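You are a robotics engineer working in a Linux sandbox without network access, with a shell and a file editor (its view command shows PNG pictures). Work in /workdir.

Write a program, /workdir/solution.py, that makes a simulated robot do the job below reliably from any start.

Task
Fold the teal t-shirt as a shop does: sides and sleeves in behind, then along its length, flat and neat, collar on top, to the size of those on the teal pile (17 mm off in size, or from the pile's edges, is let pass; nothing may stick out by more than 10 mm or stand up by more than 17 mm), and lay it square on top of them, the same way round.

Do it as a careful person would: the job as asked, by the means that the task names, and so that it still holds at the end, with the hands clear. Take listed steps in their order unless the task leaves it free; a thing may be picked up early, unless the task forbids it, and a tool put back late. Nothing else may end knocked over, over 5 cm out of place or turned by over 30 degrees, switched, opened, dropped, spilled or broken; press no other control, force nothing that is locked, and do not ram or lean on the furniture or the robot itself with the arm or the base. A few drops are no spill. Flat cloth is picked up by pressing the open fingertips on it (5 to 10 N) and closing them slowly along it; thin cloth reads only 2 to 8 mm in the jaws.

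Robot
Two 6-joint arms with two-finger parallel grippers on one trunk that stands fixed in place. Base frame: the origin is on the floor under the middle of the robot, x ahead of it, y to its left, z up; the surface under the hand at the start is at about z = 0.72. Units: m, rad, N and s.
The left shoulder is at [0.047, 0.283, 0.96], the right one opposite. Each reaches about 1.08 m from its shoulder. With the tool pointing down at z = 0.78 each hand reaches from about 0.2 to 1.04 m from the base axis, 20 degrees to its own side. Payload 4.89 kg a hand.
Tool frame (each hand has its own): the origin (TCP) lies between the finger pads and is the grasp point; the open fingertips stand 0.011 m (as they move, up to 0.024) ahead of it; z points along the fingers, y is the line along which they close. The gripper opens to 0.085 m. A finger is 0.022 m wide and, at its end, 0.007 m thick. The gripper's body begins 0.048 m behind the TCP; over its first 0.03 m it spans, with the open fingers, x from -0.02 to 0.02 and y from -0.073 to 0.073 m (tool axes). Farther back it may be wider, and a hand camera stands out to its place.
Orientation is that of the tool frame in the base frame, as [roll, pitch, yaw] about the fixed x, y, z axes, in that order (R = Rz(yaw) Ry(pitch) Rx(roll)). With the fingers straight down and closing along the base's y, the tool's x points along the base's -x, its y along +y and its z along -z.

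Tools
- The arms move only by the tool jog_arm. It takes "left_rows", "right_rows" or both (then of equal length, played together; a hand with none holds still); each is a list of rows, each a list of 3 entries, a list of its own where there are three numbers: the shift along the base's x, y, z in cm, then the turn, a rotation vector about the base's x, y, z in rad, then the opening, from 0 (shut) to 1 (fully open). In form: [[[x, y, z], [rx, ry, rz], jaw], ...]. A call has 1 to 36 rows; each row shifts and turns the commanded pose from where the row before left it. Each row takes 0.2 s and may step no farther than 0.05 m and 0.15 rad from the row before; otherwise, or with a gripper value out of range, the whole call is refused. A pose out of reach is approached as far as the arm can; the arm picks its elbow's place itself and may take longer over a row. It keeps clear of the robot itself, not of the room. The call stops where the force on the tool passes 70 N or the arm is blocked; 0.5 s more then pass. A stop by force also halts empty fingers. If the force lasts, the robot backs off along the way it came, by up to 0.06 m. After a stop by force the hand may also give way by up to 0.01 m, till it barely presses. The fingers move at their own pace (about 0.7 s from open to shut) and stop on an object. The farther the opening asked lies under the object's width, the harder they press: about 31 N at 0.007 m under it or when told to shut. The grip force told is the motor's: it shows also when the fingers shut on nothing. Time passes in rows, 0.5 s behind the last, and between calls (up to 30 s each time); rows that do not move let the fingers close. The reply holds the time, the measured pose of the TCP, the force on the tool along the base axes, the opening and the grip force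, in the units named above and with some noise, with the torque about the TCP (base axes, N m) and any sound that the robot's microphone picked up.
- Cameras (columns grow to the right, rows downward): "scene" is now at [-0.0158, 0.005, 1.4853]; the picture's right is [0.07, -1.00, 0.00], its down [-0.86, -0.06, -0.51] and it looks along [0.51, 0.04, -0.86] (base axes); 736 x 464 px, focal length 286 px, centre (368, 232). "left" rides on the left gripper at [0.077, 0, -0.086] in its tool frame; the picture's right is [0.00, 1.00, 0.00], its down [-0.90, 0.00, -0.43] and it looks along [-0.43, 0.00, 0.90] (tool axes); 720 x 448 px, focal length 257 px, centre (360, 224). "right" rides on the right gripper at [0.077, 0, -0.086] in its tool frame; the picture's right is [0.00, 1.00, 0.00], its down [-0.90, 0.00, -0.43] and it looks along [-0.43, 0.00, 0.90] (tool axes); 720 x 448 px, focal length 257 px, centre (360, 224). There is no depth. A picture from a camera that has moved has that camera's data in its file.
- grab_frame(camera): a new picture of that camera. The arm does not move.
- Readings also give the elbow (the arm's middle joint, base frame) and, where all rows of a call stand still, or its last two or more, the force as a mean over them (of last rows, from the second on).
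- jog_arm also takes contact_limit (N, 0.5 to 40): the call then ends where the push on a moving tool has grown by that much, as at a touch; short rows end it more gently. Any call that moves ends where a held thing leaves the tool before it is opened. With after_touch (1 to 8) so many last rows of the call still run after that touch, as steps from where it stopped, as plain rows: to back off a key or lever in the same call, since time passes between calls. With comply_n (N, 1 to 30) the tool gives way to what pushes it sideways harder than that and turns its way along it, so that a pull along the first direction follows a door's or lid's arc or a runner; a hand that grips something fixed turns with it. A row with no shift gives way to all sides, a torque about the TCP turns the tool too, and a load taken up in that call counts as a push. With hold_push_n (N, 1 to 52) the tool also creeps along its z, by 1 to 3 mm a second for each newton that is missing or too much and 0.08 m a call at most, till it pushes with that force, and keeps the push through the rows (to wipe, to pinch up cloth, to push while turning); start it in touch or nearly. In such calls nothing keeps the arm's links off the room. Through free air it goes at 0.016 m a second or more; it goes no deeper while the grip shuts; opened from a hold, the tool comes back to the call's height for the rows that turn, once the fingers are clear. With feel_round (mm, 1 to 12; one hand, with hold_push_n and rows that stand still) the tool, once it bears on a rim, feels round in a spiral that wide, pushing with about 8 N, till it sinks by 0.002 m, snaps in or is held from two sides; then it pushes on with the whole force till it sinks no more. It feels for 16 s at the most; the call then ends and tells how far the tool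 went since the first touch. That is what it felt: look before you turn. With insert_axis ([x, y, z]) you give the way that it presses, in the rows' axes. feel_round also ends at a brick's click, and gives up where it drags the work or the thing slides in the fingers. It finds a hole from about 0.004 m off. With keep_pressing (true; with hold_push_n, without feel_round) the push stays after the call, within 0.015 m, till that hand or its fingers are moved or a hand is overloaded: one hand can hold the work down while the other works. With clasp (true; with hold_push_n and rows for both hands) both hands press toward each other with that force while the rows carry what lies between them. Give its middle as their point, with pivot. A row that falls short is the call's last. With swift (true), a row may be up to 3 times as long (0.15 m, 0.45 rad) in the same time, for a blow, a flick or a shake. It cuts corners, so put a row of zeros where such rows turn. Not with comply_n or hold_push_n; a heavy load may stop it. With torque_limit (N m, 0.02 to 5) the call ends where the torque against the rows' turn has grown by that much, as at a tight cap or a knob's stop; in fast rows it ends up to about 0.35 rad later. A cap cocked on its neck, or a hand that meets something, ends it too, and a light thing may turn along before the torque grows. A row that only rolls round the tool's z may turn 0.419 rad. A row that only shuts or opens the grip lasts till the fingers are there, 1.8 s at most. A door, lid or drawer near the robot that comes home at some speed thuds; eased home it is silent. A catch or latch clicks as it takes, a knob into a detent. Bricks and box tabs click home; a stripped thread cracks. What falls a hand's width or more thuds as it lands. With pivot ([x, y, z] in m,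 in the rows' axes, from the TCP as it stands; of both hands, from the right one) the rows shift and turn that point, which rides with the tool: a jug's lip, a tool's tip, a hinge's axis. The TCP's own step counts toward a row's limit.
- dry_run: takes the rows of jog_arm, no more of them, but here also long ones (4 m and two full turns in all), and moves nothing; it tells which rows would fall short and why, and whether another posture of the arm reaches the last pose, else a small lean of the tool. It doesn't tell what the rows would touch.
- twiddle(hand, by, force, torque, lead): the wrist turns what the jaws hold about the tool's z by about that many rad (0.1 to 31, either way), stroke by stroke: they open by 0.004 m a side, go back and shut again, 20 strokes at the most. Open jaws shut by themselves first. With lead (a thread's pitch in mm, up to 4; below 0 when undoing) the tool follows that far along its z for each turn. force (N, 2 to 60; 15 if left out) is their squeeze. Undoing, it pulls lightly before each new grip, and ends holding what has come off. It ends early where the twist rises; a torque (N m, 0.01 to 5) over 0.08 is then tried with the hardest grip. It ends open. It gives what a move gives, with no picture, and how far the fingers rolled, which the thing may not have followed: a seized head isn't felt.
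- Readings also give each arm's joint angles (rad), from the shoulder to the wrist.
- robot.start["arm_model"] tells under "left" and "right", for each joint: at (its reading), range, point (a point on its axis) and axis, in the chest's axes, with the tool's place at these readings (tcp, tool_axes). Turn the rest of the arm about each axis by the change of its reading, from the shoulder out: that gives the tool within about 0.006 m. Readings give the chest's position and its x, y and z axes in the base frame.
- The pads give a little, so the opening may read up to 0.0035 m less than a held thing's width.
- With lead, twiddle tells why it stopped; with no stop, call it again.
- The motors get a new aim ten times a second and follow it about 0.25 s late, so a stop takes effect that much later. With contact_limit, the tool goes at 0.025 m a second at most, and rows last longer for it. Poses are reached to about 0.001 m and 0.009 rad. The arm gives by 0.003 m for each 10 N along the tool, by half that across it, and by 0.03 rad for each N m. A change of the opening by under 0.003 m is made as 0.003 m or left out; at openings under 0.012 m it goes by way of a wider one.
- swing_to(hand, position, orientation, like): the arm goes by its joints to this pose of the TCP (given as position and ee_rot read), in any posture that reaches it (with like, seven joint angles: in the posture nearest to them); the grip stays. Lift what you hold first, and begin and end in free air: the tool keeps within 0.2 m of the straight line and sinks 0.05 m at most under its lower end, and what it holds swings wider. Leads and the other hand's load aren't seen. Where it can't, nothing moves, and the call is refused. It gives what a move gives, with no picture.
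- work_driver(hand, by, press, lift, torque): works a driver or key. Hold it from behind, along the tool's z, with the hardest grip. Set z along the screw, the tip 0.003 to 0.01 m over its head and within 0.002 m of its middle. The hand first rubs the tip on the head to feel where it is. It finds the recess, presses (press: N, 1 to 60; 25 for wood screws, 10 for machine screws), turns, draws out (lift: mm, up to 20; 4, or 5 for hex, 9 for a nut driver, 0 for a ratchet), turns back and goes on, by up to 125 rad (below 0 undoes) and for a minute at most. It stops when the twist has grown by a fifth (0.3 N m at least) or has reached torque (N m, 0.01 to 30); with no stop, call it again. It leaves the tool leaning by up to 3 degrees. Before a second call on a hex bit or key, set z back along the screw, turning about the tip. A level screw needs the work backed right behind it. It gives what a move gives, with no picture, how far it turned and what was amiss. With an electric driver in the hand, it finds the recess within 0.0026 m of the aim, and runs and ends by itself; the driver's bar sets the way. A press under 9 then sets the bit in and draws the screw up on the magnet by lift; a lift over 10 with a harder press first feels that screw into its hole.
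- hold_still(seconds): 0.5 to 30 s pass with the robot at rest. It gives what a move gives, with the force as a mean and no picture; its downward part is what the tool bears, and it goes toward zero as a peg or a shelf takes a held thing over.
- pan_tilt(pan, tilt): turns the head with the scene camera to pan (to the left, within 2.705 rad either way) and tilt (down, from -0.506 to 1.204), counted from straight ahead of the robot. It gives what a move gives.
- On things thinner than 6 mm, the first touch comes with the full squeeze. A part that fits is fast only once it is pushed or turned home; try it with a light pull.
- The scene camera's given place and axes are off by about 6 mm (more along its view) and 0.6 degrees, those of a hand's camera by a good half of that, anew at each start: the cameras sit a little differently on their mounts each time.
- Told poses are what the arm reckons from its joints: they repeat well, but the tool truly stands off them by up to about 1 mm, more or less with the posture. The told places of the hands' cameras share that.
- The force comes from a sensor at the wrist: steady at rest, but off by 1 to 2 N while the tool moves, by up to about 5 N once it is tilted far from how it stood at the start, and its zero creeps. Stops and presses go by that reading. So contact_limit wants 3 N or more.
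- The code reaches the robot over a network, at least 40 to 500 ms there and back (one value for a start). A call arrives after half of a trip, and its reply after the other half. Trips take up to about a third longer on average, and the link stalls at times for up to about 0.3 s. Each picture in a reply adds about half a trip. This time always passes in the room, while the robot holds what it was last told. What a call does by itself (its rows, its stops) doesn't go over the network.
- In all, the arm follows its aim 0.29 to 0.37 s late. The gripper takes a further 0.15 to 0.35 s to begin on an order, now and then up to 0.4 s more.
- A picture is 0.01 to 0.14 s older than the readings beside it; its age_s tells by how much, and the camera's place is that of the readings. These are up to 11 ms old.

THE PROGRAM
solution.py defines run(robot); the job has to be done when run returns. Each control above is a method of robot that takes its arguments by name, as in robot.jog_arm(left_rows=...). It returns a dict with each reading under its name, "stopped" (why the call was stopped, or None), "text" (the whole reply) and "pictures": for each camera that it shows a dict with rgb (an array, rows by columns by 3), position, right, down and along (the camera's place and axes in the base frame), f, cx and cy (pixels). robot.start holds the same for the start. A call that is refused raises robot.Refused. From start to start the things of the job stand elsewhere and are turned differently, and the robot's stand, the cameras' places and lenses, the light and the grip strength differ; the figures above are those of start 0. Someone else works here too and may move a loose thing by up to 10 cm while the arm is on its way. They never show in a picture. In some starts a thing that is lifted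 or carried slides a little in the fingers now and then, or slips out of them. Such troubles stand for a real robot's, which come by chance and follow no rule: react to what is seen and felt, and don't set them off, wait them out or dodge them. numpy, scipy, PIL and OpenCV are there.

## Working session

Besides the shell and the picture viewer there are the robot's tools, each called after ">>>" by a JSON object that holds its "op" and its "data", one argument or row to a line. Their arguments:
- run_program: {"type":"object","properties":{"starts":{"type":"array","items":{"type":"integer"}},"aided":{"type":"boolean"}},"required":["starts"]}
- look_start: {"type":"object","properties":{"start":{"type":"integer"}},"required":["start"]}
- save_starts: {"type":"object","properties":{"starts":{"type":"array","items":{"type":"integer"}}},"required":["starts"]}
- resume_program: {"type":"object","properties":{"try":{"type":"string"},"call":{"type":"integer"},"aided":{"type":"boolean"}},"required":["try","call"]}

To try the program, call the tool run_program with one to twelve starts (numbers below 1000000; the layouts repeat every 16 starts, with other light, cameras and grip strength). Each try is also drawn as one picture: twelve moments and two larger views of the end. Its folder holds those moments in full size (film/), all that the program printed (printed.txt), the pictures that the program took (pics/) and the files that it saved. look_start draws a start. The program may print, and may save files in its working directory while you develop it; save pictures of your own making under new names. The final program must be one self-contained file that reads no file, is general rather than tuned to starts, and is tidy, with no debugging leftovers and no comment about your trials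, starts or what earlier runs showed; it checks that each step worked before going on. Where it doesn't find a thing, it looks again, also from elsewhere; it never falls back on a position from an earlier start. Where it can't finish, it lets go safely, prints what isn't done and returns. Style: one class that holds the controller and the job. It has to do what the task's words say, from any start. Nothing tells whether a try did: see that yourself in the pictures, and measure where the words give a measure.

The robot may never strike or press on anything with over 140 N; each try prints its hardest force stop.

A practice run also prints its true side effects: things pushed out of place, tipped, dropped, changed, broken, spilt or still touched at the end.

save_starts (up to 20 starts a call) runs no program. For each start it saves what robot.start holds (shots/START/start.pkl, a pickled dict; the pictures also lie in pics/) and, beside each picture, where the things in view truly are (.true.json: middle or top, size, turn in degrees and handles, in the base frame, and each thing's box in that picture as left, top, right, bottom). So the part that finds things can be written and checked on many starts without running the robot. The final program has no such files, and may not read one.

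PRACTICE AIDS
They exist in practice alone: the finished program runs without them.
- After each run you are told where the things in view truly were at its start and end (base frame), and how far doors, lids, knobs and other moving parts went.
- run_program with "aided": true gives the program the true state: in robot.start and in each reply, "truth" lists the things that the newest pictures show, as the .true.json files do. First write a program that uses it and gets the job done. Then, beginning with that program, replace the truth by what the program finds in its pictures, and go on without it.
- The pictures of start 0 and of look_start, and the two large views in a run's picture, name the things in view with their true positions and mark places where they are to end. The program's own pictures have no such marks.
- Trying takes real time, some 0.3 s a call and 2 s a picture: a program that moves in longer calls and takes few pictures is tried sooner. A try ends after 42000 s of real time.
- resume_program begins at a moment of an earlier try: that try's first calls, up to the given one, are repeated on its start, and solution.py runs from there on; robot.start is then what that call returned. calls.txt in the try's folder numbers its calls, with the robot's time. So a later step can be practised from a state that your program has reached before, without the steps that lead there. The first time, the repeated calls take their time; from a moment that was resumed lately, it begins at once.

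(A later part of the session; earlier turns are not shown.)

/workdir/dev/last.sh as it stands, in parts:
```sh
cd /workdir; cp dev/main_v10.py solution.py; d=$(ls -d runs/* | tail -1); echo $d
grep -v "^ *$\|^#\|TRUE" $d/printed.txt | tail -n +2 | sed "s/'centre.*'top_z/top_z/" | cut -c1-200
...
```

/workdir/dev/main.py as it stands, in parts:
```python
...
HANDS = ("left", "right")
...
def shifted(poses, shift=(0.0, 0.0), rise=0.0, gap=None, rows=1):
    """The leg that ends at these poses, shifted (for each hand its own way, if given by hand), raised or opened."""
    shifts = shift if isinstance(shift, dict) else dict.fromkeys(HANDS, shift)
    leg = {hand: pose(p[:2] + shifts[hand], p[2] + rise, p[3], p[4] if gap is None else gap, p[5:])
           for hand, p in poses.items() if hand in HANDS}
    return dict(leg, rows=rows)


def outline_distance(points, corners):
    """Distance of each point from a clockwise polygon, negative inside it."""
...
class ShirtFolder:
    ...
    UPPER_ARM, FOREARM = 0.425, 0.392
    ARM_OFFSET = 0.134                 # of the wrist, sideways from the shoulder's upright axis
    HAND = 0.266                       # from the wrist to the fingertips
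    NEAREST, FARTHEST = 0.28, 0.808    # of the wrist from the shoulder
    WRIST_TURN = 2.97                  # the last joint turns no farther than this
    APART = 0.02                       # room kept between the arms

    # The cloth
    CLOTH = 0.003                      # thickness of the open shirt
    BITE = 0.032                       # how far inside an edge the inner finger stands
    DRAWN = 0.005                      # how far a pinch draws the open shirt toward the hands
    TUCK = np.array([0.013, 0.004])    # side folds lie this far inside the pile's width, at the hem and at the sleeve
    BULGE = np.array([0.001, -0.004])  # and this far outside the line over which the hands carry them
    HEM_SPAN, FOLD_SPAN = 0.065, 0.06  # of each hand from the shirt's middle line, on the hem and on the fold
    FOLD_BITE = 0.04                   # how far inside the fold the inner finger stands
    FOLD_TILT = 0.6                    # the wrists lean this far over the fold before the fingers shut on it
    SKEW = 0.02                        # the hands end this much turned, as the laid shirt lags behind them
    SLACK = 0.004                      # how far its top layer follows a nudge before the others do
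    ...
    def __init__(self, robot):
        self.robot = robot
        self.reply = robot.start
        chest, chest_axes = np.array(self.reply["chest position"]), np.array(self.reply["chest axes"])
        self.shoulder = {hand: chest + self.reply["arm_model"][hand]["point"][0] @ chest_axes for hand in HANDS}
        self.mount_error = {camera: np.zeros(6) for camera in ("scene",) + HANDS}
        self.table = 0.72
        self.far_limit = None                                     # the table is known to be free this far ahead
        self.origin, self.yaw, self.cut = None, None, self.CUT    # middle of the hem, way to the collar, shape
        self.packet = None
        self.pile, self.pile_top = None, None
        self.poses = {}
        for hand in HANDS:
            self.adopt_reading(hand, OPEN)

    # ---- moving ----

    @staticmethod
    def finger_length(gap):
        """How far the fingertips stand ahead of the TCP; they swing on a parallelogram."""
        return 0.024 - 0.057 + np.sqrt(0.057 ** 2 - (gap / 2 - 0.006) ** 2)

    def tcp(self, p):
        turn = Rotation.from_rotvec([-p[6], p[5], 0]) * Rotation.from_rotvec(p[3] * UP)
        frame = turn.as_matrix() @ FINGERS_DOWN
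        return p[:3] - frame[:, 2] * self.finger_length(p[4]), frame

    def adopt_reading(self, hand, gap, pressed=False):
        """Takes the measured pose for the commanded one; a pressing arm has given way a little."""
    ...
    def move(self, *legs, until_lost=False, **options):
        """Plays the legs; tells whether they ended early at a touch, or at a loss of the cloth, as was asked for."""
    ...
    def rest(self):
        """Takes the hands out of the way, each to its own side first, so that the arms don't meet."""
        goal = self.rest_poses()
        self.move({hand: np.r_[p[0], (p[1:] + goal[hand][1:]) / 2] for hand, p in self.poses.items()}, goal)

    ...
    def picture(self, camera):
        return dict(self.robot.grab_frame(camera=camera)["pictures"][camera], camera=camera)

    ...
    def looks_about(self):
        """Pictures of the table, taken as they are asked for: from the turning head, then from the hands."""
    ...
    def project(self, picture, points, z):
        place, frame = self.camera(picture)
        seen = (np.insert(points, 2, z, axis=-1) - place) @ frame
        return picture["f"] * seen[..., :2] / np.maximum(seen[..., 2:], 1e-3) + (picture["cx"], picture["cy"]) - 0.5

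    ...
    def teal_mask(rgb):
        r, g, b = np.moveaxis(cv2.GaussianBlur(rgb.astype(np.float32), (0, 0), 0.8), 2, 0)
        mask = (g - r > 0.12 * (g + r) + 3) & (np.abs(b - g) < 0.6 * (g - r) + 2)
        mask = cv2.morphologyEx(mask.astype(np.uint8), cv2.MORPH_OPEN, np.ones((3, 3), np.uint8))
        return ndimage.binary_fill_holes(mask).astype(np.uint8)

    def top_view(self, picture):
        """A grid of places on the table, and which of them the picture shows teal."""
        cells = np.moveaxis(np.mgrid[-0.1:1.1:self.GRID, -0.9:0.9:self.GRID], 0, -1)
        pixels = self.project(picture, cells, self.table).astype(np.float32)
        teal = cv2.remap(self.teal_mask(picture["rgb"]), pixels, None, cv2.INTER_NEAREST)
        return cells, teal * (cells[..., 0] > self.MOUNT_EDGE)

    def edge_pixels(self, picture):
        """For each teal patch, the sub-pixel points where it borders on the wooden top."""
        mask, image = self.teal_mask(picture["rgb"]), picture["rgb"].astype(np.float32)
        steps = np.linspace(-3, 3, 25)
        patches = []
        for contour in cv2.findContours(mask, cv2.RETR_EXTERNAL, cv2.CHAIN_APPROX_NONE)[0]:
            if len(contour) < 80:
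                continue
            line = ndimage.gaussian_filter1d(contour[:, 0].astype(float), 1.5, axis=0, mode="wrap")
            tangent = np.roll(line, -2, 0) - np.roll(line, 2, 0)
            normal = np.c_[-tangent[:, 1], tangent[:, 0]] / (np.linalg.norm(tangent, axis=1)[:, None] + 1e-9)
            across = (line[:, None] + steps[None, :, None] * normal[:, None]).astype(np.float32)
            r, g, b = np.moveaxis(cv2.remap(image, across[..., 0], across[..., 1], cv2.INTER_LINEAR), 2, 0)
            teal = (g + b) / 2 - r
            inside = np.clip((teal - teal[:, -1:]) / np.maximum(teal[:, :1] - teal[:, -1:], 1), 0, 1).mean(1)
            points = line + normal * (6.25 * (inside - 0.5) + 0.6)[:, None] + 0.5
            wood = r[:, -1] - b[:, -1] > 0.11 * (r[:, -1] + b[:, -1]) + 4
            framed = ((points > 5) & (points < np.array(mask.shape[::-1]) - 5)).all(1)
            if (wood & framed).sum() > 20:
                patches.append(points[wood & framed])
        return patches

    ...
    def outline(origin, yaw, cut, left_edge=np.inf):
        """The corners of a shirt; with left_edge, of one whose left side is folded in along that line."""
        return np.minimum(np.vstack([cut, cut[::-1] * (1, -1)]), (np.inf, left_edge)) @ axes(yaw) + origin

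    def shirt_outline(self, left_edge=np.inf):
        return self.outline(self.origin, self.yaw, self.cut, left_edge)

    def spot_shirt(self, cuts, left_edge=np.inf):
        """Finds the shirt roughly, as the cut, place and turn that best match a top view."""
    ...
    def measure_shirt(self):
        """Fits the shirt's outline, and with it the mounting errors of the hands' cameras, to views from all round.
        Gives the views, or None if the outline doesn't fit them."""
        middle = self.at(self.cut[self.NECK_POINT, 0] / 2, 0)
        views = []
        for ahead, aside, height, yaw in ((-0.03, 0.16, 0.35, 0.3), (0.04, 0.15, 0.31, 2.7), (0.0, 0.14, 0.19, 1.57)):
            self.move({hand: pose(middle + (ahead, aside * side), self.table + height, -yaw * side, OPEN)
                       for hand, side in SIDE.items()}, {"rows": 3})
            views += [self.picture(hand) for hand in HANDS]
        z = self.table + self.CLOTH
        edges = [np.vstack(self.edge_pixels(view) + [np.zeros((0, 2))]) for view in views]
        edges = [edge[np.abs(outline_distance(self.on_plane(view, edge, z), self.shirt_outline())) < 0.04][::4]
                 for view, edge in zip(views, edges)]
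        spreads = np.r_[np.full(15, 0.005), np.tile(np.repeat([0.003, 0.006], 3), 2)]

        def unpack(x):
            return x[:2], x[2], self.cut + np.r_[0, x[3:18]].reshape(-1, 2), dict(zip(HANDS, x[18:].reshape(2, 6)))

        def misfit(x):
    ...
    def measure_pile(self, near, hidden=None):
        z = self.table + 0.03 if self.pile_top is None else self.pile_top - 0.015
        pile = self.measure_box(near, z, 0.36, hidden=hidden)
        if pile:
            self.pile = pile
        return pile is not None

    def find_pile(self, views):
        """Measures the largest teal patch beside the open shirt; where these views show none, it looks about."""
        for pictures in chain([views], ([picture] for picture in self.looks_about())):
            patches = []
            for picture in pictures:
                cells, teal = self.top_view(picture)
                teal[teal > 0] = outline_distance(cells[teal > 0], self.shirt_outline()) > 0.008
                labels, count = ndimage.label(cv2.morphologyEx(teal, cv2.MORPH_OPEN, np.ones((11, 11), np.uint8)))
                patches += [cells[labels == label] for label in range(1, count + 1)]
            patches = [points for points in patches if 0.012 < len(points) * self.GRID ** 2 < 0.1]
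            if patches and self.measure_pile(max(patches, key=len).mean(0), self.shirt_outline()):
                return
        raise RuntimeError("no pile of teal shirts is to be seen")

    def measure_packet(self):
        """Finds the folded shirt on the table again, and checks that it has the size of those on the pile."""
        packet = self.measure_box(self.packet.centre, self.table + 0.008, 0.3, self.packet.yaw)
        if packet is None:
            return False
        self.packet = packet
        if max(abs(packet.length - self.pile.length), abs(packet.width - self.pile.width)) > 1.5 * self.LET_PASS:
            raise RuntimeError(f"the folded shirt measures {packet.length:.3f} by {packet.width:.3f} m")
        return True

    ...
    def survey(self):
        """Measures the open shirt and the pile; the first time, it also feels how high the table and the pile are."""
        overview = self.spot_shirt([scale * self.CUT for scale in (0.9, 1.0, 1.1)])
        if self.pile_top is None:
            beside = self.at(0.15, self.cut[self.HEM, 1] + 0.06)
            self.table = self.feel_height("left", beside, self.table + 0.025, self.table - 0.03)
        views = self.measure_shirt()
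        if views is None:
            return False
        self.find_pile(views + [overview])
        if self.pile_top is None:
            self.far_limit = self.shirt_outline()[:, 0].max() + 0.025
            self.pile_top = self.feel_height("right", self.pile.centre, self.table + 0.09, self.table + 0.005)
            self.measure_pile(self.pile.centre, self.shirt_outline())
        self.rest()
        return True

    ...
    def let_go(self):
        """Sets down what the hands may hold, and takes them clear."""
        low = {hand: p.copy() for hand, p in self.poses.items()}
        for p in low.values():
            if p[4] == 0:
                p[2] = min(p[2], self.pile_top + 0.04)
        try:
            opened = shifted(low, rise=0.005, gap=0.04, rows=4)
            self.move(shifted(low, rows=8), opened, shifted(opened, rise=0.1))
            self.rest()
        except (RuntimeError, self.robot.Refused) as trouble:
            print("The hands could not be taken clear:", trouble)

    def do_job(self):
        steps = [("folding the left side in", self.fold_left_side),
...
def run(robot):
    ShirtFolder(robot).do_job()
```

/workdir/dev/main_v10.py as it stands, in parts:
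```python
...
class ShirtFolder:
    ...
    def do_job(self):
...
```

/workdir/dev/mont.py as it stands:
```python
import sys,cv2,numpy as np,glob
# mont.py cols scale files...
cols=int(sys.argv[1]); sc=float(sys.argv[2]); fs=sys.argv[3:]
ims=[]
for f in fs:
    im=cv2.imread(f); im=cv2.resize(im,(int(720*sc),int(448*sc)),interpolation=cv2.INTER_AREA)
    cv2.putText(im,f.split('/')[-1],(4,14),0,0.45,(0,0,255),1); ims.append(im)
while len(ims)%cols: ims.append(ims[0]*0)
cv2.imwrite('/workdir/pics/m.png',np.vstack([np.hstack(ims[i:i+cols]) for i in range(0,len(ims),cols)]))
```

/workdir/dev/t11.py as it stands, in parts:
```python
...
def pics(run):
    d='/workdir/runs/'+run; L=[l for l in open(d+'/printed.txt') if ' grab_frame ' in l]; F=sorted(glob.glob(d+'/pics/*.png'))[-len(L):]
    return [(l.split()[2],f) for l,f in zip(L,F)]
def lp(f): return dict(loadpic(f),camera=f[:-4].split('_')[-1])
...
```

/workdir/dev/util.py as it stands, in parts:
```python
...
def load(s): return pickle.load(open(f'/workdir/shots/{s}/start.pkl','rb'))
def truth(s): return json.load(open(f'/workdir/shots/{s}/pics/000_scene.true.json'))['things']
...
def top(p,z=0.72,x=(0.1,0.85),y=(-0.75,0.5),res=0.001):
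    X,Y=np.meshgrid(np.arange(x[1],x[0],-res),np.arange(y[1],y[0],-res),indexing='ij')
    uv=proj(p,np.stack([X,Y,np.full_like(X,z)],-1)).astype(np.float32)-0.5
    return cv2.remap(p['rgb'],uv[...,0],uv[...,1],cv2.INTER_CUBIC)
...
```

View /workdir/pics/m.png

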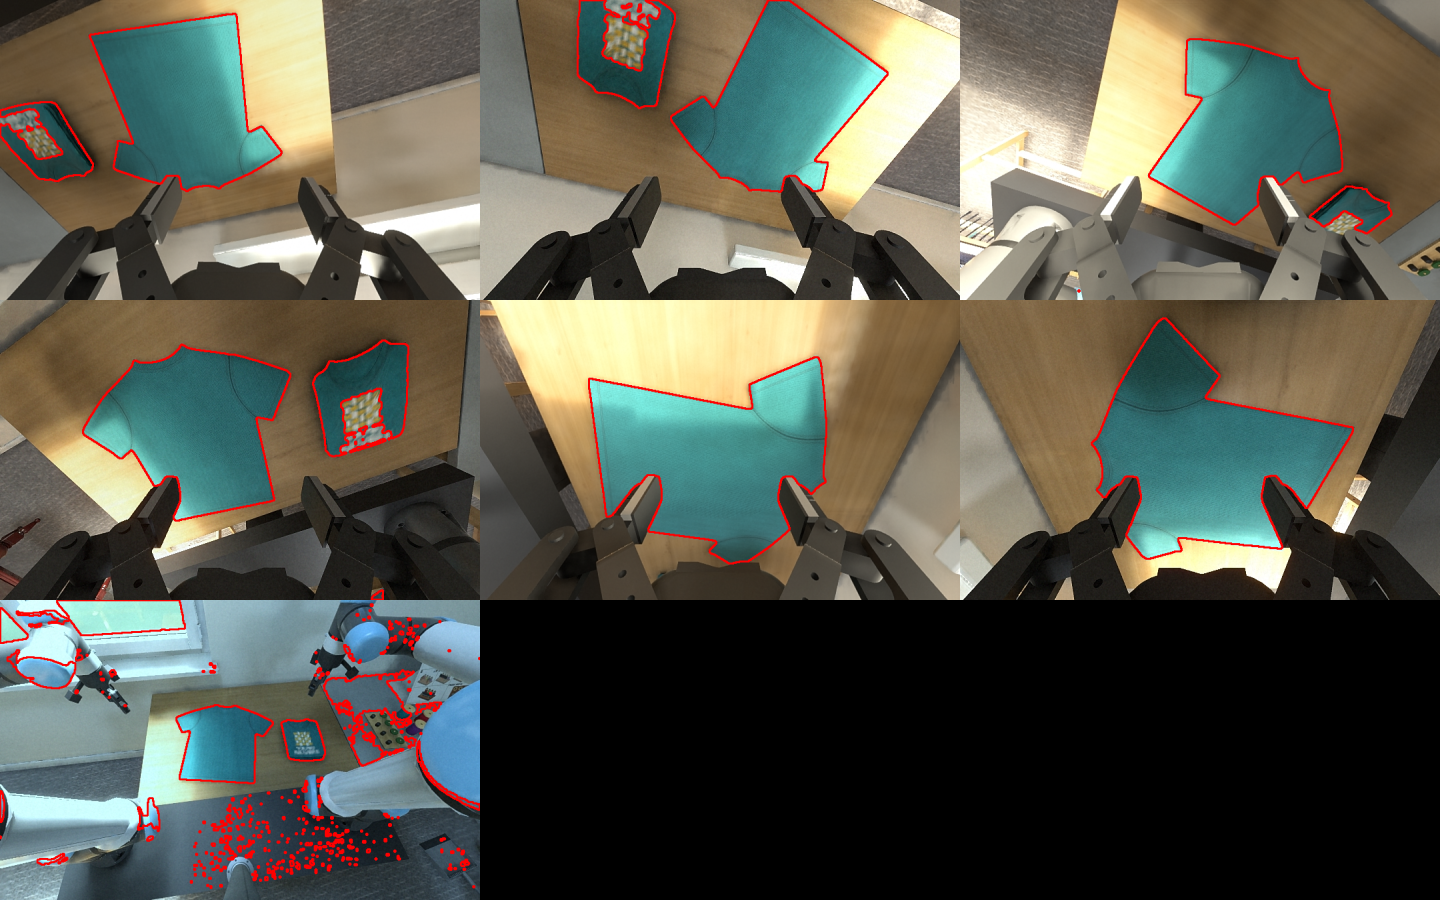

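```bash
cd /workdir/dev; cat util.py; cat > cs.py <<'EOF'
# colour statistics of shirt and wood, for each start and camera
from t11 import *
from main import *
import os
def one(d):
    k=int(re.findall(r'start(\d+)',d)[0]); T=truth(k%16)
    class R: start=load(0)
    s=main.ShirtFolder(R)
    oc=np.array(T[0]['own_corners'])[:,:2]; o=(oc[0]+oc[1])/2; dd=np.array(T[0]['neck'][:2])-o; yaw=np.arctan2(dd[1],dd[0]); ol=s.outline(o,yaw,s.CUT)
    cells=np.moveaxis(np.mgrid[0.1:0.9:0.005,-0.6:0.6:0.005],0,-1).reshape(-1,2); dist=outline_distance(cells,ol); dp=np.linalg.norm(cells-T[1]['centre'][:2],axis=1)
    F=sorted(glob.glob(d+'/pics/*.png'))[3:]; out=[]
    for cam in ('scene','left','right'):
        f=[f for f in F if cam in f]
        if not f: continue
        p=lp(f[0]); res=[]
        for sel in (dist<-0.025,(dist>0.025)&(dist<0.05)&(dp>0.2)&(cells[:,0]>0.22)):
            uv=np.rint(s.project(p,cells[sel],0.72)).astype(int); h,w=p['rgb'].shape[:2]
            ok=(uv>=0).all(1)&(uv[:,0]<w)&(uv[:,1]<(h if cam=='scene' else 255)); res.append(cv2.GaussianBlur(p['rgb'],(0,0),0.8)[uv[ok,1],uv[ok,0]].astype(float))
        out.append((k,cam,f[0],*res))
    return out
if __name__=='__main__':
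    D={}
    for d in sorted(glob.glob('/workdir/runs/*start*')):
        F=sorted(glob.glob(d+'/pics/*.png'))
        if int(d.split('/')[-1][:3])>=30 and len(F)>9 and 'scene' in F[3] and 'left' in F[4] and 'right' in F[5] and 'left' in F[6]: D.setdefault(re.findall(r'start(\d+)',d)[0],d)
    from multiprocessing import Pool
    with Pool(4) as p: O=sum(p.map(one,list(D.values())),[])
    pickle.dump((D,O),open('cs.pkl','wb')); print(len(D))
    for cam in ('scene','left','right'):
        A=[]
        for k,c,f,sh,wd in O:
            if c!=cam or len(sh)<50 or len(wd)<50: continue
            gr=lambda x:(x[:,1]-x[:,0])/(x[:,1]+x[:,0]+1); rb=lambda x:(x[:,0]-x[:,2])/(x[:,2]+x[:,0]+1)
            A.append((k,np.median(gr(sh)),np.percentile(gr(sh),5),np.median((sh[:,2]-sh[:,1])/(sh[:,1]-sh[:,0]+0.1)),np.median(gr(wd)),np.median(rb(wd)),np.percentile(rb(wd),15),np.median(sh[:,1])))
        A=np.array(A); print(cam,len(A))
        for j,n in enumerate(['shirt gr','shirt gr 5%','shirt (b-g)/(g-r)','wood gr','wood rb','wood rb 15%','shirt g'],1):
            print('  %-18s'%n,np.round(np.percentile(A[:,j],[0,2,10,50,90,98,100]),3),'min at',int(A[A[:,j].argmin(),0]),'max at',int(A[A[:,j].argmax(),0]))
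EOF
OMP_NUM_THREADS=1 python3 cs.py
```

```text
import numpy as np, cv2, pickle, json
def load(s): return pickle.load(open(f'/workdir/shots/{s}/start.pkl','rb'))
def truth(s): return json.load(open(f'/workdir/shots/{s}/pics/000_scene.true.json'))['things']
def loadpic(path):
    p=json.load(open(path[:-4]+'.json'))
    for k in ('position','right','down','along'): p[k]=np.array(p[k])
    p['rgb']=cv2.imread(path)[:,:,::-1].copy(); return p
def proj(p,P):
    d=np.asarray(P)-p['position']; z=d@p['along']
    return np.stack([p['cx']+p['f']*(d@p['right'])/z,p['cy']+p['f']*(d@p['down'])/z],-1)
def top(p,z=0.72,x=(0.1,0.85),y=(-0.75,0.5),res=0.001):
    X,Y=np.meshgrid(np.arange(x[1],x[0],-res),np.arange(y[1],y[0],-res),indexing='ij')
    uv=proj(p,np.stack([X,Y,np.full_like(X,z)],-1)).astype(np.float32)-0.5
    return cv2.remap(p['rgb'],uv[...,0],uv[...,1],cv2.INTER_CUBIC)
def save(n,im): cv2.imwrite(f'/workdir/pics/{n}.png',im[:,:,::-1] if im.ndim==3 else im)
105
scene 105
  shirt gr           [0.227 0.307 0.319 0.34  0.362 0.372 0.475] min at 39 max at 95016
  shirt gr 5%        [0.214 0.279 0.292 0.315 0.335 0.349 0.42 ] min at 39 max at 95016
  shirt (b-g)/(g-r)  [-0.359 -0.158 -0.083  0.     0.097  0.151  0.263] min at 39 max at 95016
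  wood gr            [-0.184 -0.143 -0.129 -0.113 -0.087 -0.067  0.027] min at 39 max at 95016
  wood rb            [0.073 0.189 0.249 0.297 0.325 0.349 0.398] min at 95016 max at 39
  wood rb 15%        [-0.155  0.049  0.154  0.226  0.282  0.295  0.298] min at 81010 max at 73010
  shirt g            [100.   112.08 127.   146.   170.6  183.92 197.  ] min at 52010 max at 31015
left 105
  shirt gr           [0.288 0.305 0.323 0.348 0.372 0.393 0.412] min at 39 max at 52003
  shirt gr 5%        [0.261 0.293 0.307 0.33  0.358 0.378 0.4  ] min at 52010 max at 52003
  shirt (b-g)/(g-r)  [-0.156 -0.131 -0.082 -0.011  0.07   0.133  0.187] min at 71 max at 4
  wood gr            [-0.19  -0.133 -0.121 -0.101 -0.073 -0.06  -0.016] min at 52010 max at 95013
  wood rb            [0.116 0.19  0.224 0.265 0.317 0.33  0.389] min at 95013 max at 52010
  wood rb 15%        [0.087 0.133 0.165 0.225 0.269 0.289 0.361] min at 95013 max at 52010
  shirt g            [ 98.   116.32 133.6  155.   180.6  197.98 223.  ] min at 52010 max at 39
right 105
  shirt gr           [0.286 0.309 0.324 0.347 0.369 0.382 0.387] min at 39 max at 1003
  shirt gr 5%        [0.258 0.277 0.29  0.324 0.346 0.357 0.364] min at 39 max at 1003
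  shirt (b-g)/(g-r)  [-0.209 -0.177 -0.073  0.     0.073  0.121  0.139] min at 12 max at 4
  wood gr            [-0.146 -0.142 -0.127 -0.108 -0.087 -0.063 -0.014] min at 90017 max at 95016
  wood rb            [0.203 0.231 0.245 0.283 0.336 0.352 0.359] min at 95016 max at 90017
  wood rb 15%        [0.048 0.138 0.189 0.253 0.294 0.313 0.332] min at 95013 max at 95010
  shirt g            [112.   121.16 132.4  157.   187.6  208.12 228.  ] min at 11 max at 39
```

```bash
cd /workdir/dev; cat > cs2.py <<'EOF'
from t11 import *
from main import *
D,O=pickle.load(open('cs.pkl','rb'))
for k in ('95013','52010','39','95016','90017','52003'):
    for cam in ('scene','left','right'):
        r=[]
        for f in sorted(glob.glob(D[k]+f'/pics/*_{cam}.png')):
            im=cv2.GaussianBlur(lp(f)['rgb'].astype(np.float32),(0,0),2); R,G,B=np.moveaxis(im,2,0)
            m=ndimage.binary_erosion((G-R>0.19*(G+R))&(abs(B-G)<0.6*(G-R))&(G>40)&(G<240),iterations=4)
            if m.sum()>200: r.append('%.2f/%.2f'%(np.median(R[m]/G[m]),np.median(B[m]/G[m])))
        print(k,cam,' '.join(r[:24]))
EOF
python3 cs2.py
```

```text
95013 scene 0.51/0.96 0.51/0.96 0.51/0.96 0.51/0.96
95013 left 0.52/0.99 0.51/0.99 0.51/0.99 0.53/0.99 0.51/0.99 0.51/0.99 0.51/0.99 0.53/0.99 0.51/0.99 0.49/0.98 0.49/0.98 0.50/0.98 0.55/0.99 0.54/0.99 0.52/0.99 0.50/0.97
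95013 right 0.49/1.00 0.49/1.00 0.49/0.99 0.50/1.00 0.53/0.99 0.53/0.99 0.52/0.99 0.49/1.00 0.49/0.99 0.48/0.99 0.49/1.00 0.53/1.00 0.51/0.99 0.48/0.99 0.48/0.99 0.49/0.99 0.49/0.99 0.49/0.99 0.52/0.99 0.51/0.99 0.49/0.99 0.49/0.99 0.49/0.99 0.51/0.99
52010 scene 0.47/1.05 0.46/1.05 0.47/1.05 0.46/1.06
52010 left 0.55/0.96 0.54/0.96 0.55/0.96 0.56/0.96 0.56/0.96 0.55/0.96 0.55/0.96 0.56/0.96 0.56/0.96 0.54/0.96 0.57/0.96 0.57/0.96 0.55/0.96 0.46/0.95
52010 right 0.49/1.05 0.47/1.05 0.47/1.05 0.48/1.05 0.50/1.05 0.49/1.05 0.49/1.05 0.46/1.05 0.47/1.05 0.47/1.05 0.48/1.05 0.50/1.05 0.50/1.05 0.47/1.05 0.46/1.05 0.47/1.05 0.46/1.05 0.50/1.05 0.49/1.05 0.46/1.05 0.46/1.05 0.46/1.05 0.48/1.05 0.46/1.05
39 scene 0.63/0.86 0.63/0.86 0.63/0.87
39 left 0.53/0.98 0.55/0.94 0.53/0.96 0.55/0.95 0.53/0.98 0.55/0.93 0.58/0.94 0.57/0.94 0.56/0.93 0.41/0.97
39 right 0.54/0.95 0.54/0.93 0.52/0.94 0.55/0.92 0.60/0.92 0.56/0.95 0.58/0.95 0.56/0.90 0.54/0.92 0.52/0.95 0.54/0.92 0.56/0.93 0.56/0.91 0.55/0.92 0.55/0.90 0.54/0.93 0.44/0.97 0.54/0.93 0.55/0.91 0.41/0.94 0.49/0.96 0.50/0.97 0.50/0.96 0.51/0.96
95016 scene 0.35/1.18 0.35/1.18
95016 left 0.47/1.01 0.46/1.00 0.47/1.00 0.49/0.98
95016 right 0.45/1.02 0.45/1.01 0.44/1.02 0.46/1.01
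90017 scene 0.50/0.96 0.50/0.96 0.51/0.96 0.50/0.96
90017 left 0.48/0.99 0.47/0.99 0.48/0.99 0.49/0.99 0.47/1.00 0.48/0.99 0.48/0.99 0.49/0.99 0.48/0.99 0.47/0.97 0.47/0.97 0.47/0.97 0.51/0.99 0.50/0.99 0.49/0.99 0.38/0.99
90017 right 0.51/0.97 0.50/0.97 0.49/0.97 0.51/0.97 0.55/0.97 0.54/0.97 0.54/0.97 0.50/0.97 0.50/0.97 0.50/0.97 0.51/0.97 0.54/0.97 0.54/0.97 0.52/0.94 0.49/0.96 0.50/0.98 0.51/0.95 0.51/0.95 0.50/0.96 0.53/0.97 0.52/0.97 0.50/0.97 0.50/0.95 0.50/0.97
52003 scene 0.47/1.05 0.46/1.05 0.46/1.05
52003 left 0.42/1.07 0.41/1.07 0.42/1.07 0.42/1.06 0.41/1.07 0.40/1.06 0.45/1.06 0.45/1.06 0.42/1.07 0.32/1.13
52003 right 0.45/1.07 0.45/1.06 0.44/1.07 0.45/1.07 0.49/1.06 0.49/1.06 0.49/1.06 0.46/1.04 0.44/1.06 0.44/1.08 0.45/1.06 0.47/1.06 0.47/1.06 0.45/1.07 0.44/1.05 0.44/1.08 0.46/1.07 0.45/1.08 0.46/1.07 0.39/1.10 0.43/1.12
```

```bash
cd /workdir/dev; python3 - <<'EOF'
import pickle,subprocess
D,O=pickle.load(open('cs.pkl','rb'))
fs=[f for k,c,f,*_ in O if (k,c) in ((95013,'left'),(95013,'right'),(52010,'left'),(39,'scene'),(81010,'scene'),(52003,'left'))]
print(fs); subprocess.run(['python3','mont.py','3','0.6']+fs)
EOF
```

```text
['/workdir/runs/036_start39/pics/002_scene.png', '/workdir/runs/045_start52003/pics/008_left.png', '/workdir/runs/045_start52010/pics/008_left.png', '/workdir/runs/055_start81010/pics/002_scene.png', '/workdir/runs/058_start95013/pics/008_left.png', '/workdir/runs/058_start95013/pics/009_right.png']
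```

View /workdir/pics/m.png

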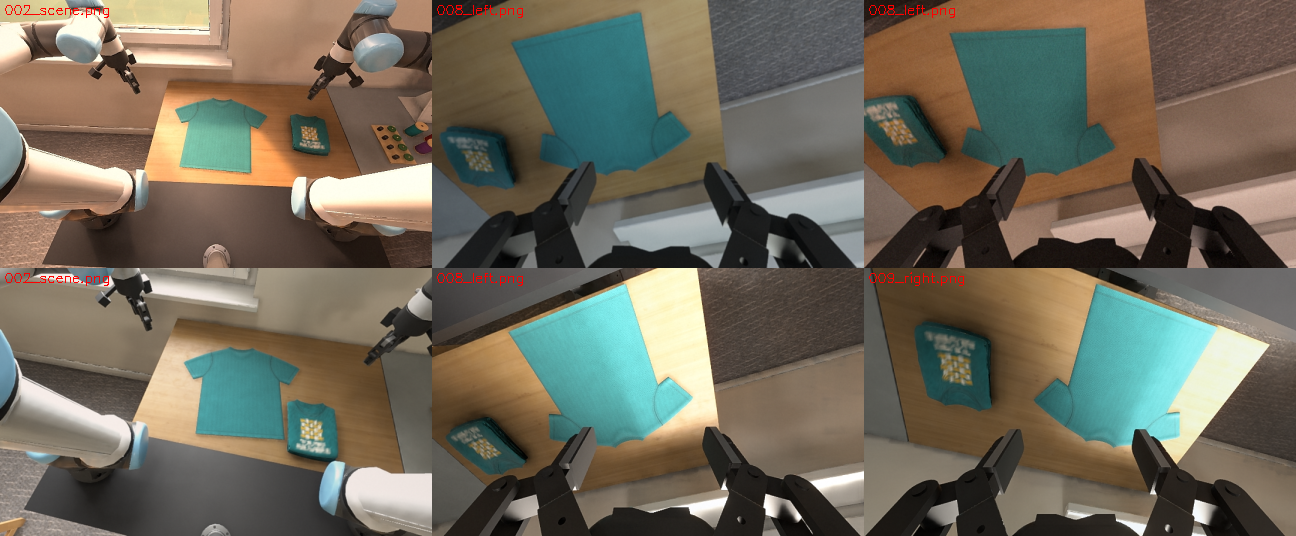

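```bash
cd /workdir/dev; cat > cs3.py <<'EOF'
# share of cloth edge that the wood test loses next to very bright pixels
from t11 import *
from main import *
D,O=pickle.load(open('cs.pkl','rb'))
def one(d):
    out=[]
    for f in sorted(glob.glob(d+'/pics/*.png'))[3:]:
        if 'scene' in f: continue
        p=lp(f); mask=ShirtFolder.teal_mask(p['rgb']); ring=(cv2.dilate(mask,np.ones((7,7),np.uint8))>0)&~(cv2.dilate(mask,np.ones((5,5),np.uint8))>0)
        r,g,b=p['rgb'][ring].astype(float).T; wood=r-b>0.11*(r+b)+4
        if wood.sum()+((r>200)&~wood).sum()>200: out.append((((r>200)&~wood).sum()/(wood.sum()+((r>200)&~wood).sum()),f,int(wood.sum()),[int(((r>t)&~wood).sum()) for t in (200,225,240,250)]))
    return out
from multiprocessing import Pool
with Pool(4) as p: A=sorted(sum(p.map(one,list(D.values())),[]),reverse=True)
print(len(A))
for a in A[:30]: print(round(a[0],2),a[1][14:],a[2:])
EOF
OMP_NUM_THREADS=1 python3 cs3.py
```

```text
4049
0.36 042_start20004/pics/098_right.png (423, [240, 224, 185, 105])
0.3 036_start5/pics/143_right.png (629, [265, 134, 0, 0])
0.28 036_start14/pics/116_right.png (625, [249, 216, 188, 161])
0.28 036_start5/pics/147_right.png (717, [280, 199, 88, 8])
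0.28 045_start52013/pics/099_right.png (624, [240, 240, 236, 185])
0.27 036_start71/pics/123_right.png (770, [285, 208, 44, 0])
0.27 036_start39/pics/066_right.png (945, [349, 172, 148, 60])
0.26 042_start20006/pics/101_right.png (607, [218, 13, 0, 0])
0.26 041_start1001/pics/158_left.png (569, [196, 116, 61, 37])
0.25 041_start1001/pics/159_right.png (570, [194, 103, 68, 36])
0.25 036_start39/pics/120_right.png (876, [296, 160, 42, 11])
0.25 036_start55/pics/117_right.png (748, [251, 229, 215, 208])
0.25 030_start2/pics/133_right.png (601, [198, 180, 131, 13])
0.25 036_start39/pics/123_right.png (822, [269, 160, 98, 55])
0.24 047_start68009/pics/154_left.png (662, [213, 124, 81, 52])
0.24 036_start23/pics/124_right.png (719, [231, 115, 31, 5])
0.24 044_start18/pics/167_right.png (600, [192, 177, 161, 151])
0.24 030_start6/pics/128_right.png (796, [247, 239, 235, 143])
0.24 047_start73013/pics/102_left.png (706, [217, 163, 115, 58])
0.23 036_start71/pics/118_right.png (757, [226, 199, 143, 0])
0.22 036_start39/pics/072_left.png (791, [222, 188, 139, 87])
0.22 057_start90023/pics/082_left.png (741, [205, 123, 95, 70])
0.22 055_start81014/pics/111_right.png (648, [179, 25, 0, 0])
0.21 036_start4/pics/146_right.png (622, [168, 1, 0, 0])
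0.21 036_start4/pics/144_right.png (603, [162, 0, 0, 0])
0.21 036_start4/pics/148_right.png (744, [195, 21, 0, 0])
0.21 030_start6/pics/100_right.png (841, [218, 207, 200, 95])
0.2 030_start6/pics/107_right.png (842, [211, 202, 189, 86])
0.2 055_start81015/pics/083_left.png (788, [194, 146, 118, 7])
0.2 055_start81011/pics/082_left.png (779, [190, 20, 0, 0])
```

```bash
cd /workdir/dev; python3 mont.py 3 0.5 ../runs/042_start20004/pics/098_right.png ../runs/036_start14/pics/116_right.png ../runs/045_start52013/pics/099_right.png ../runs/036_start39/pics/066_right.png ../runs/057_start90023/pics/082_left.png ../runs/047_start73013/pics/102_left.png
```

```text
(no output)
```

View /workdir/pics/m.png

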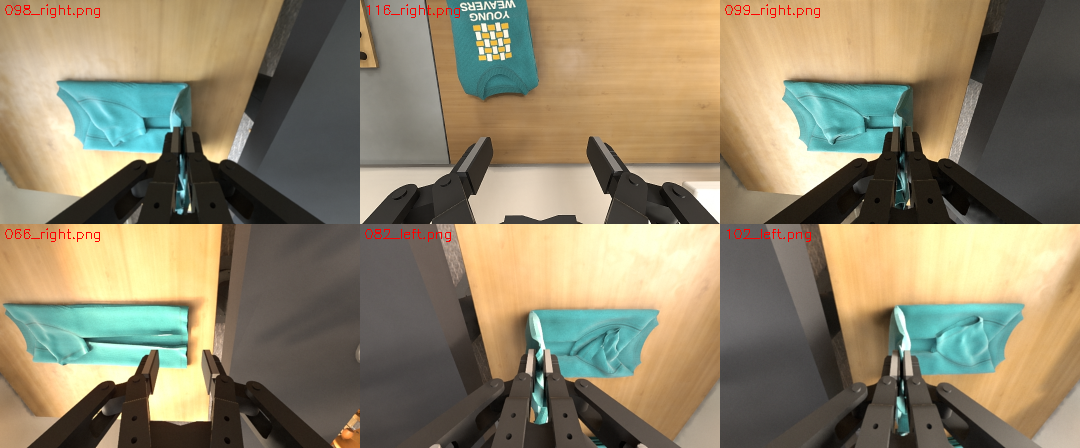

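```bash
cd /workdir/dev; python3 - <<'EOF'
s=open('main_v10.py').read()
def rep(a,b):
    global s
    assert s.count(a)==1,a
    s=s.replace(a,b)
rep('''    CLOTH = 0.003                      # thickness of the open shirt
''','''    TEAL = np.array([0.49, 1.0, 1.0])  # its red, green and blue under white light
    CLOTH = 0.003                      # thickness of the open shirt
''')
rep('''        self.table = 0.72
''','''        self.colour_gain = dict.fromkeys(self.mount_error, 1.0)
        self.table = 0.72
''')
rep('''    @staticmethod
    def teal_mask(rgb):
        r, g, b = np.moveaxis(cv2.GaussianBlur(rgb.astype(np.float32), (0, 0), 0.8), 2, 0)
''','''    def colours(self, picture):
        return np.minimum(picture["rgb"] * self.colour_gain[picture["camera"]], 255).astype(np.float32)

    def learn_cast(self, picture):
        """Learns from the open shirt's colour how to rid a camera of a cold cast, in which grey passes for teal."""
        cells, teal = self.top_view(picture)
        cloth = cells[teal > 0][outline_distance(cells[teal > 0], self.shirt_outline()) < -0.02]
        if len(cloth) > 1000:
            pixels = self.project(picture, cloth[None], self.table).astype(np.float32)
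            colour = np.median(cv2.remap(picture["rgb"], pixels, None, cv2.INTER_NEAREST)[0], 0) + 0.5
            self.colour_gain[picture["camera"]] = np.clip(self.TEAL * colour[1] / colour, (1, 1, 0.75), (1.6, 1, 1))

    @staticmethod
    def teal_mask(image):
        r, g, b = np.moveaxis(cv2.GaussianBlur(image, (0, 0), 0.8), 2, 0)
''')
rep('''cv2.remap(self.teal_mask(picture["rgb"]), pixels''','''cv2.remap(self.teal_mask(self.colours(picture)), pixels''')
rep('''        mask, image = self.teal_mask(picture["rgb"]), picture["rgb"].astype(np.float32)
''','''        image = self.colours(picture)
        mask = self.teal_mask(image)
''')
rep('''where it borders on the wooden top."""''','''where it borders on the wooden top, which is paler in the sun."""''')
rep('''            wood = r[:, -1] - b[:, -1] > 0.11 * (r[:, -1] + b[:, -1]) + 4
''','''            wood = r[:, -1] - b[:, -1] > np.where(r[:, -1] > 245, 25, 0.11 * (r[:, -1] + b[:, -1]) + 4)
''')
rep('''        z = self.table + self.CLOTH
        edges = [np.vstack''','''        for view in views[:2]:
            self.learn_cast(view)
        z = self.table + self.CLOTH
        edges = [np.vstack''')
rep('''        if self.pile_top is None:
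            beside =''','''        self.learn_cast(overview)
        if self.pile_top is None:
            beside =''')
a=s.index('    def find_pile'); b=s.index('    def measure_packet')
s=s[:a]+'''    def find_pile(self, views):
        """Measures the teal patch beside the open shirt, in reach of both hands, on which these views agree best.
        Where they show none, it looks about."""
        shoulders = [self.shoulder[hand][:2] for hand in HANDS]
        for pictures in chain([views], ([picture] for picture in self.looks_about())):
            (cells, *_), teals = zip(*map(self.top_view, pictures))
            votes = np.sum(teals, 0, dtype=float)
            places = cells[votes > 0]
            votes[votes > 0] *= ((outline_distance(places, self.shirt_outline()) > 0.008)
                                 & (cdist(places, shoulders).max(1) < self.FARTHEST + self.HAND))
            votes = ndimage.gaussian_filter(votes, 0.07 / self.GRID, mode="constant")
            if votes.max() > 0.25 and self.measure_pile(cells.reshape(-1, 2)[votes.argmax()], self.shirt_outline()):
                return
        raise RuntimeError("no pile of teal shirts is to be seen")

'''+s[b:]
rep('''        try:
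            opened = shifted(low, rise=0.005, gap=0.04, rows=4)
            self.move(shifted(low, rows=8), opened, shifted(opened, rise=0.1))
            self.rest()
        except (RuntimeError, self.robot.Refused) as trouble:
            print("The hands could not be taken clear:", trouble)
''','''        for retreat in (lambda: self.move(shifted(low, rows=8)),
                        lambda: self.move(shifted(self.poses, rise=0.005, gap=0.04, rows=4)),
                        lambda: self.move(shifted(self.poses, rise=0.1)), self.rest):
            try:
                retreat()
            except (RuntimeError, self.robot.Refused) as trouble:
                print("While taking the hands clear:", trouble)
''')
open('main.py','w').write(s)
EOF
awk 'length>120' main.py
cat > fp2.py <<'EOF'
# first guess of the pile's place, old and new, on all recorded starts; optionally with an added cast
from t11 import *
import main_v10
D,O=pickle.load(open('cs.pkl','rb'))
def one(a):
    d,cast=a; k=int(re.findall(r'start(\d+)',d)[0]); t=np.array(truth(k%16)[1]['centre'][:2]); out=[k]
    for M in (main_v10,main):
        class R: start=load(k%16)
        s=M.ShirtFolder(R); it=iter(sorted(glob.glob(d+'/pics/*.png'))[3:]); s.move=lambda *a,**k:None
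        def pic(c):
            p=lp(next(it)); p['rgb']=np.clip(p['rgb']*np.array(cast),0,255).astype(np.uint8); return p
        s.picture=pic; got=[]; s.measure_pile=lambda n,h:got.append(n) or True
        try:
            ov=s.spot_shirt([s.CUT])
            if M is main: s.learn_cast(ov)
            V=s.measure_shirt(); s.find_pile(V+[ov]); out+=[*(got[0]-t),*s.origin,s.yaw]
        except Exception as e: out+=[9]*5
    return out
if __name__=='__main__':
    from multiprocessing import Pool
    for cast,ds in (((1,1,1),list(D.values())),((0.72,1,1.18),list(D.values())[-24:])):
        with Pool(4) as p: A=np.array(p.map(one,[(d,cast) for d in ds]))
        print('cast',cast,len(A))
        for n,j in (('old',1),('new',6)):
            e=np.linalg.norm(A[:,j:j+2],axis=1); print(' ',n,'median offset',np.round(np.median(A[:,j:j+2],0),3),'error pct',np.round(np.percentile(e,[50,90,98,100]),3),'bad',A[e>0.1,0].astype(int))
        print('  shirt origin change mm',np.round(np.percentile(np.linalg.norm(A[:,3:5]-A[:,8:10],axis=1)*1e3,[50,90,100]),2))
EOF
time OMP_NUM_THREADS=1 python3 fp2.py
```

```text
cast (1, 1, 1) 105
  old median offset [ 0.003 -0.028] error pct [0.04  0.058 0.074 0.496] bad [95016]
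  new median offset [ 0.014 -0.013] error pct [0.022 0.035 0.04  0.041] bad []
  shirt origin change mm [0.03 0.07 0.17]
cast (0.72, 1, 1.18) 24
  old median offset [9. 9.] error pct [12.728 12.728 12.728 12.728] bad [90012 90013 90014 90015 90016 90017 90018 90019 90020 90023 90025 90027
 95008 95010 95011 95012 95013 95014 95015 95016 95017 95018 95019 95023]
  new median offset [ 0.016 -0.013] error pct [ 0.023  0.037  6.891 12.728] bad [95016]
  shirt origin change mm [12541.98 12582.6  12584.25]
real	4m40.934s
user	9m1.640s
sys	0m8.139s
```

```bash
cd /workdir/dev; cat > rp.py <<'EOF'
# whole tries replayed: mock motion, recorded pictures
from t11 import *
import main_v10,mock,io,contextlib
class Replay(mock.Mock):
    def grab_frame(s,camera):
        def ok(i):
            p=s.pics[i]
            if p['camera']!=camera: return False
            if camera=='scene': return True
            M=s.R[camera].as_matrix(); return np.linalg.norm(s.P[camera]+M@(0.077,0,-0.086)-p['position'])<0.08 and p['right']@M[:,1]>0.95
        for i in list(range(s.i+1,min(s.i+8,len(s.pics))))+[s.i]:
            if ok(i): break
        else: raise RuntimeError('no such picture %d'%s.i)
        s.i=i; p=dict(s.pics[i]); p['rgb']=np.clip(p['rgb']*np.array(s.cast),0,255).astype(np.uint8); return {'pictures':{camera:p}}
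def one(d):
    k=int(re.findall(r'start(\d+)',d)[0]); P=[lp(f) for f in sorted(glob.glob(d+'/pics/*.png'))[3:]]; res=[]
    for M,cast in ((main_v10,(1,1,1)),(main,(1,1,1)),(main,(0.72,1,1.18)),(main,(1.29,1,0.86))):
        r=Replay(k%16); r.pics,r.i,r.cast=P,-1,cast; log={}
        class S(M.ShirtFolder):
            def is_snagged(s,h): s.picture(h); s.picture(h); return False
            def measure_first_fold(s): o=super().measure_first_fold(); log.setdefault('pile',np.r_[s.pile.centre,s.pile.length,s.pile.width]); log.setdefault('off',o); return o
            def measure_packet(s): log.setdefault('collar',s.packet.centre); o=super().measure_packet(); log['packet']=np.r_[s.packet.centre,s.packet.length,s.packet.width]; return o
            def measure_laid(s): o=super().measure_laid(); log.setdefault('laid',o[0].ravel()); return o
        o=io.StringIO()
        with contextlib.redirect_stdout(o): S(r).do_job()
        res.append((log,o.getvalue().strip()))
    return str(k)+' | '+' | '.join(' '.join('%.1f'%(1e3*np.abs(l[n]-res[0][0][n]).max()) if l.get(n) is not None and n in res[0][0] else '-' for n in ('pile','off','collar','packet','laid'))+('' if t.startswith('The') else ' '+t[-50:]) for l,t in res[1:])
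from multiprocessing import Pool
with Pool(4) as p:
    for l in p.imap(one,[d for d in sorted(glob.glob('/workdir/runs/05[78]*')) if '95016' not in d]): print(l,flush=True)
EOF
time OMP_NUM_THREADS=1 python3 rp.py
```

```text
90012 | 0.1 0.0 0.1 0.0 0.0 | 0.1 0.1 0.1 0.1 0.1 | 0.8 0.7 2.9 1.7 2.0
90013 | 0.0 0.0 0.1 0.0 0.0 | 0.0 0.0 0.1 0.8 0.1 | 1.3 0.9 1.7 4.8 - with the pile's edges. Reason: no such picture 44.
90014 | 0.0 0.0 0.0 0.0 0.0 | 0.0 0.0 0.1 0.1 0.1 | 1.1 0.2 2.8 2.6 9.2
90015 | 0.2 0.1 0.4 0.4 1.0 | 0.2 0.1 0.3 0.4 0.9 | 0.5 0.3 1.5 0.8 2.7
90016 | 0.2 0.1 0.1 0.4 0.5  edges lie [ 7. 13. -3.  3.] mm beyond the pile's. | 0.2 0.2 0.0 0.3 0.5  edges lie [ 7. 13. -3.  3.] mm beyond the pile's. | 1.2 0.4 1.1 1.6 5.9  edges lie [ 1. 12. -3.  3.] mm beyond the pile's.
90017 | 1.2 0.6 0.0 0.0 0.0 | 1.3 0.7 0.4 0.6 0.2 | 1.1 1.9 2.8 11.6 1.5
90018 | 0.0 0.0 0.2 0.0 0.0 | 0.0 0.0 0.2 0.0 0.2 | 1.6 0.1 2.3 2.2 7.3
90019 | 0.3 0.1 0.0 0.7 0.2 | 0.3 0.1 0.0 0.7 0.3 | 0.6 0.6 1.6 1.1 0.8
90020 | 0.0 0.0 0.0 0.0 0.0 | 0.1 0.0 0.1 0.1 0.1 | 0.5 0.3 1.5 1.8 1.7
90023 | 0.0 0.0 0.0 0.0 0.0 | 0.1 0.0 0.1 0.8 0.5 | 0.8 0.6 25.5 3.0 - with the pile's edges. Reason: no such picture 26.
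90025 | 0.0 0.0 0.0 0.0 0.0 | 0.1 0.1 0.5 0.2 0.2 | 0.4 2.0 48.3 5.1 - with the pile's edges. Reason: no such picture 49.
90027 | 0.2 0.1 0.1 0.0 0.1 | 0.3 0.0 0.1 0.0 0.2 | 1.9 1.0 32.7 3.1 - with the pile's edges. Reason: no such picture 27.
95008 | 0.2 0.1 0.3 0.2 0.1 | 0.2 0.1 0.2 0.2 0.4 | 0.2 0.7 0.1 2.1 5.1
95010 | 0.0 0.0 0.1 0.0 0.2 | 0.0 0.0 0.0 0.1 0.2 | 0.6 1.1 2.0 2.2 31.0 es lie [-29.  -0.  -5.   0.] mm beyond the pile's.
95011 | 0.5 0.2 0.3 0.0 0.2 | 0.5 0.2 0.3 0.0 0.3 | 0.5 0.5 0.3 1.8 1.4
95012 | 0.0 0.0 0.4 0.0 0.1 | 0.1 0.0 0.4 0.0 0.3 | 1.0 0.6 1.8 1.3 1.6
95013 | 0.0 0.1 0.1 0.1 0.0 | 0.1 0.1 0.1 0.4 0.1 | - - - - - with the pile's edges. Reason: no such picture 18.
95014 | 0.0 0.0 0.0 0.0 0.0 | 0.0 0.0 0.1 0.0 0.1 | 1.2 0.5 1.0 0.7 26.4 es lie [-21.   4.  -6.  -3.] mm beyond the pile's.
95015 | 0.2 0.1 0.1 0.0 0.0 | 0.4 0.2 0.1 0.2 0.8 | 0.4 - - - - with the pile's edges. Reason: no such picture 15.
95017 | 0.0 0.1 0.1 0.0 0.0 | 0.1 0.2 1.3 0.6 1.5 | 1.3 - - - - with the pile's edges. Reason: no such picture 34.
95018 | 1.6 0.8 0.2 0.0 0.0 | 1.6 0.9 0.2 0.0 0.1 | 1.3 1.4 3.2 2.0 4.0
95019 | 0.0 0.0 0.0 0.0 0.0 | 0.1 0.1 0.3 0.1 0.1 | 1.2 0.6 3.5 2.3 0.9
95023 | 0.0 0.0 0.1 0.3 0.3 | 0.1 0.1 0.0 0.3 0.3 | 0.4 0.4 1.9 2.2 0.6
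real	5m46.133s
user	11m8.360s
sys	0m5.299s
```

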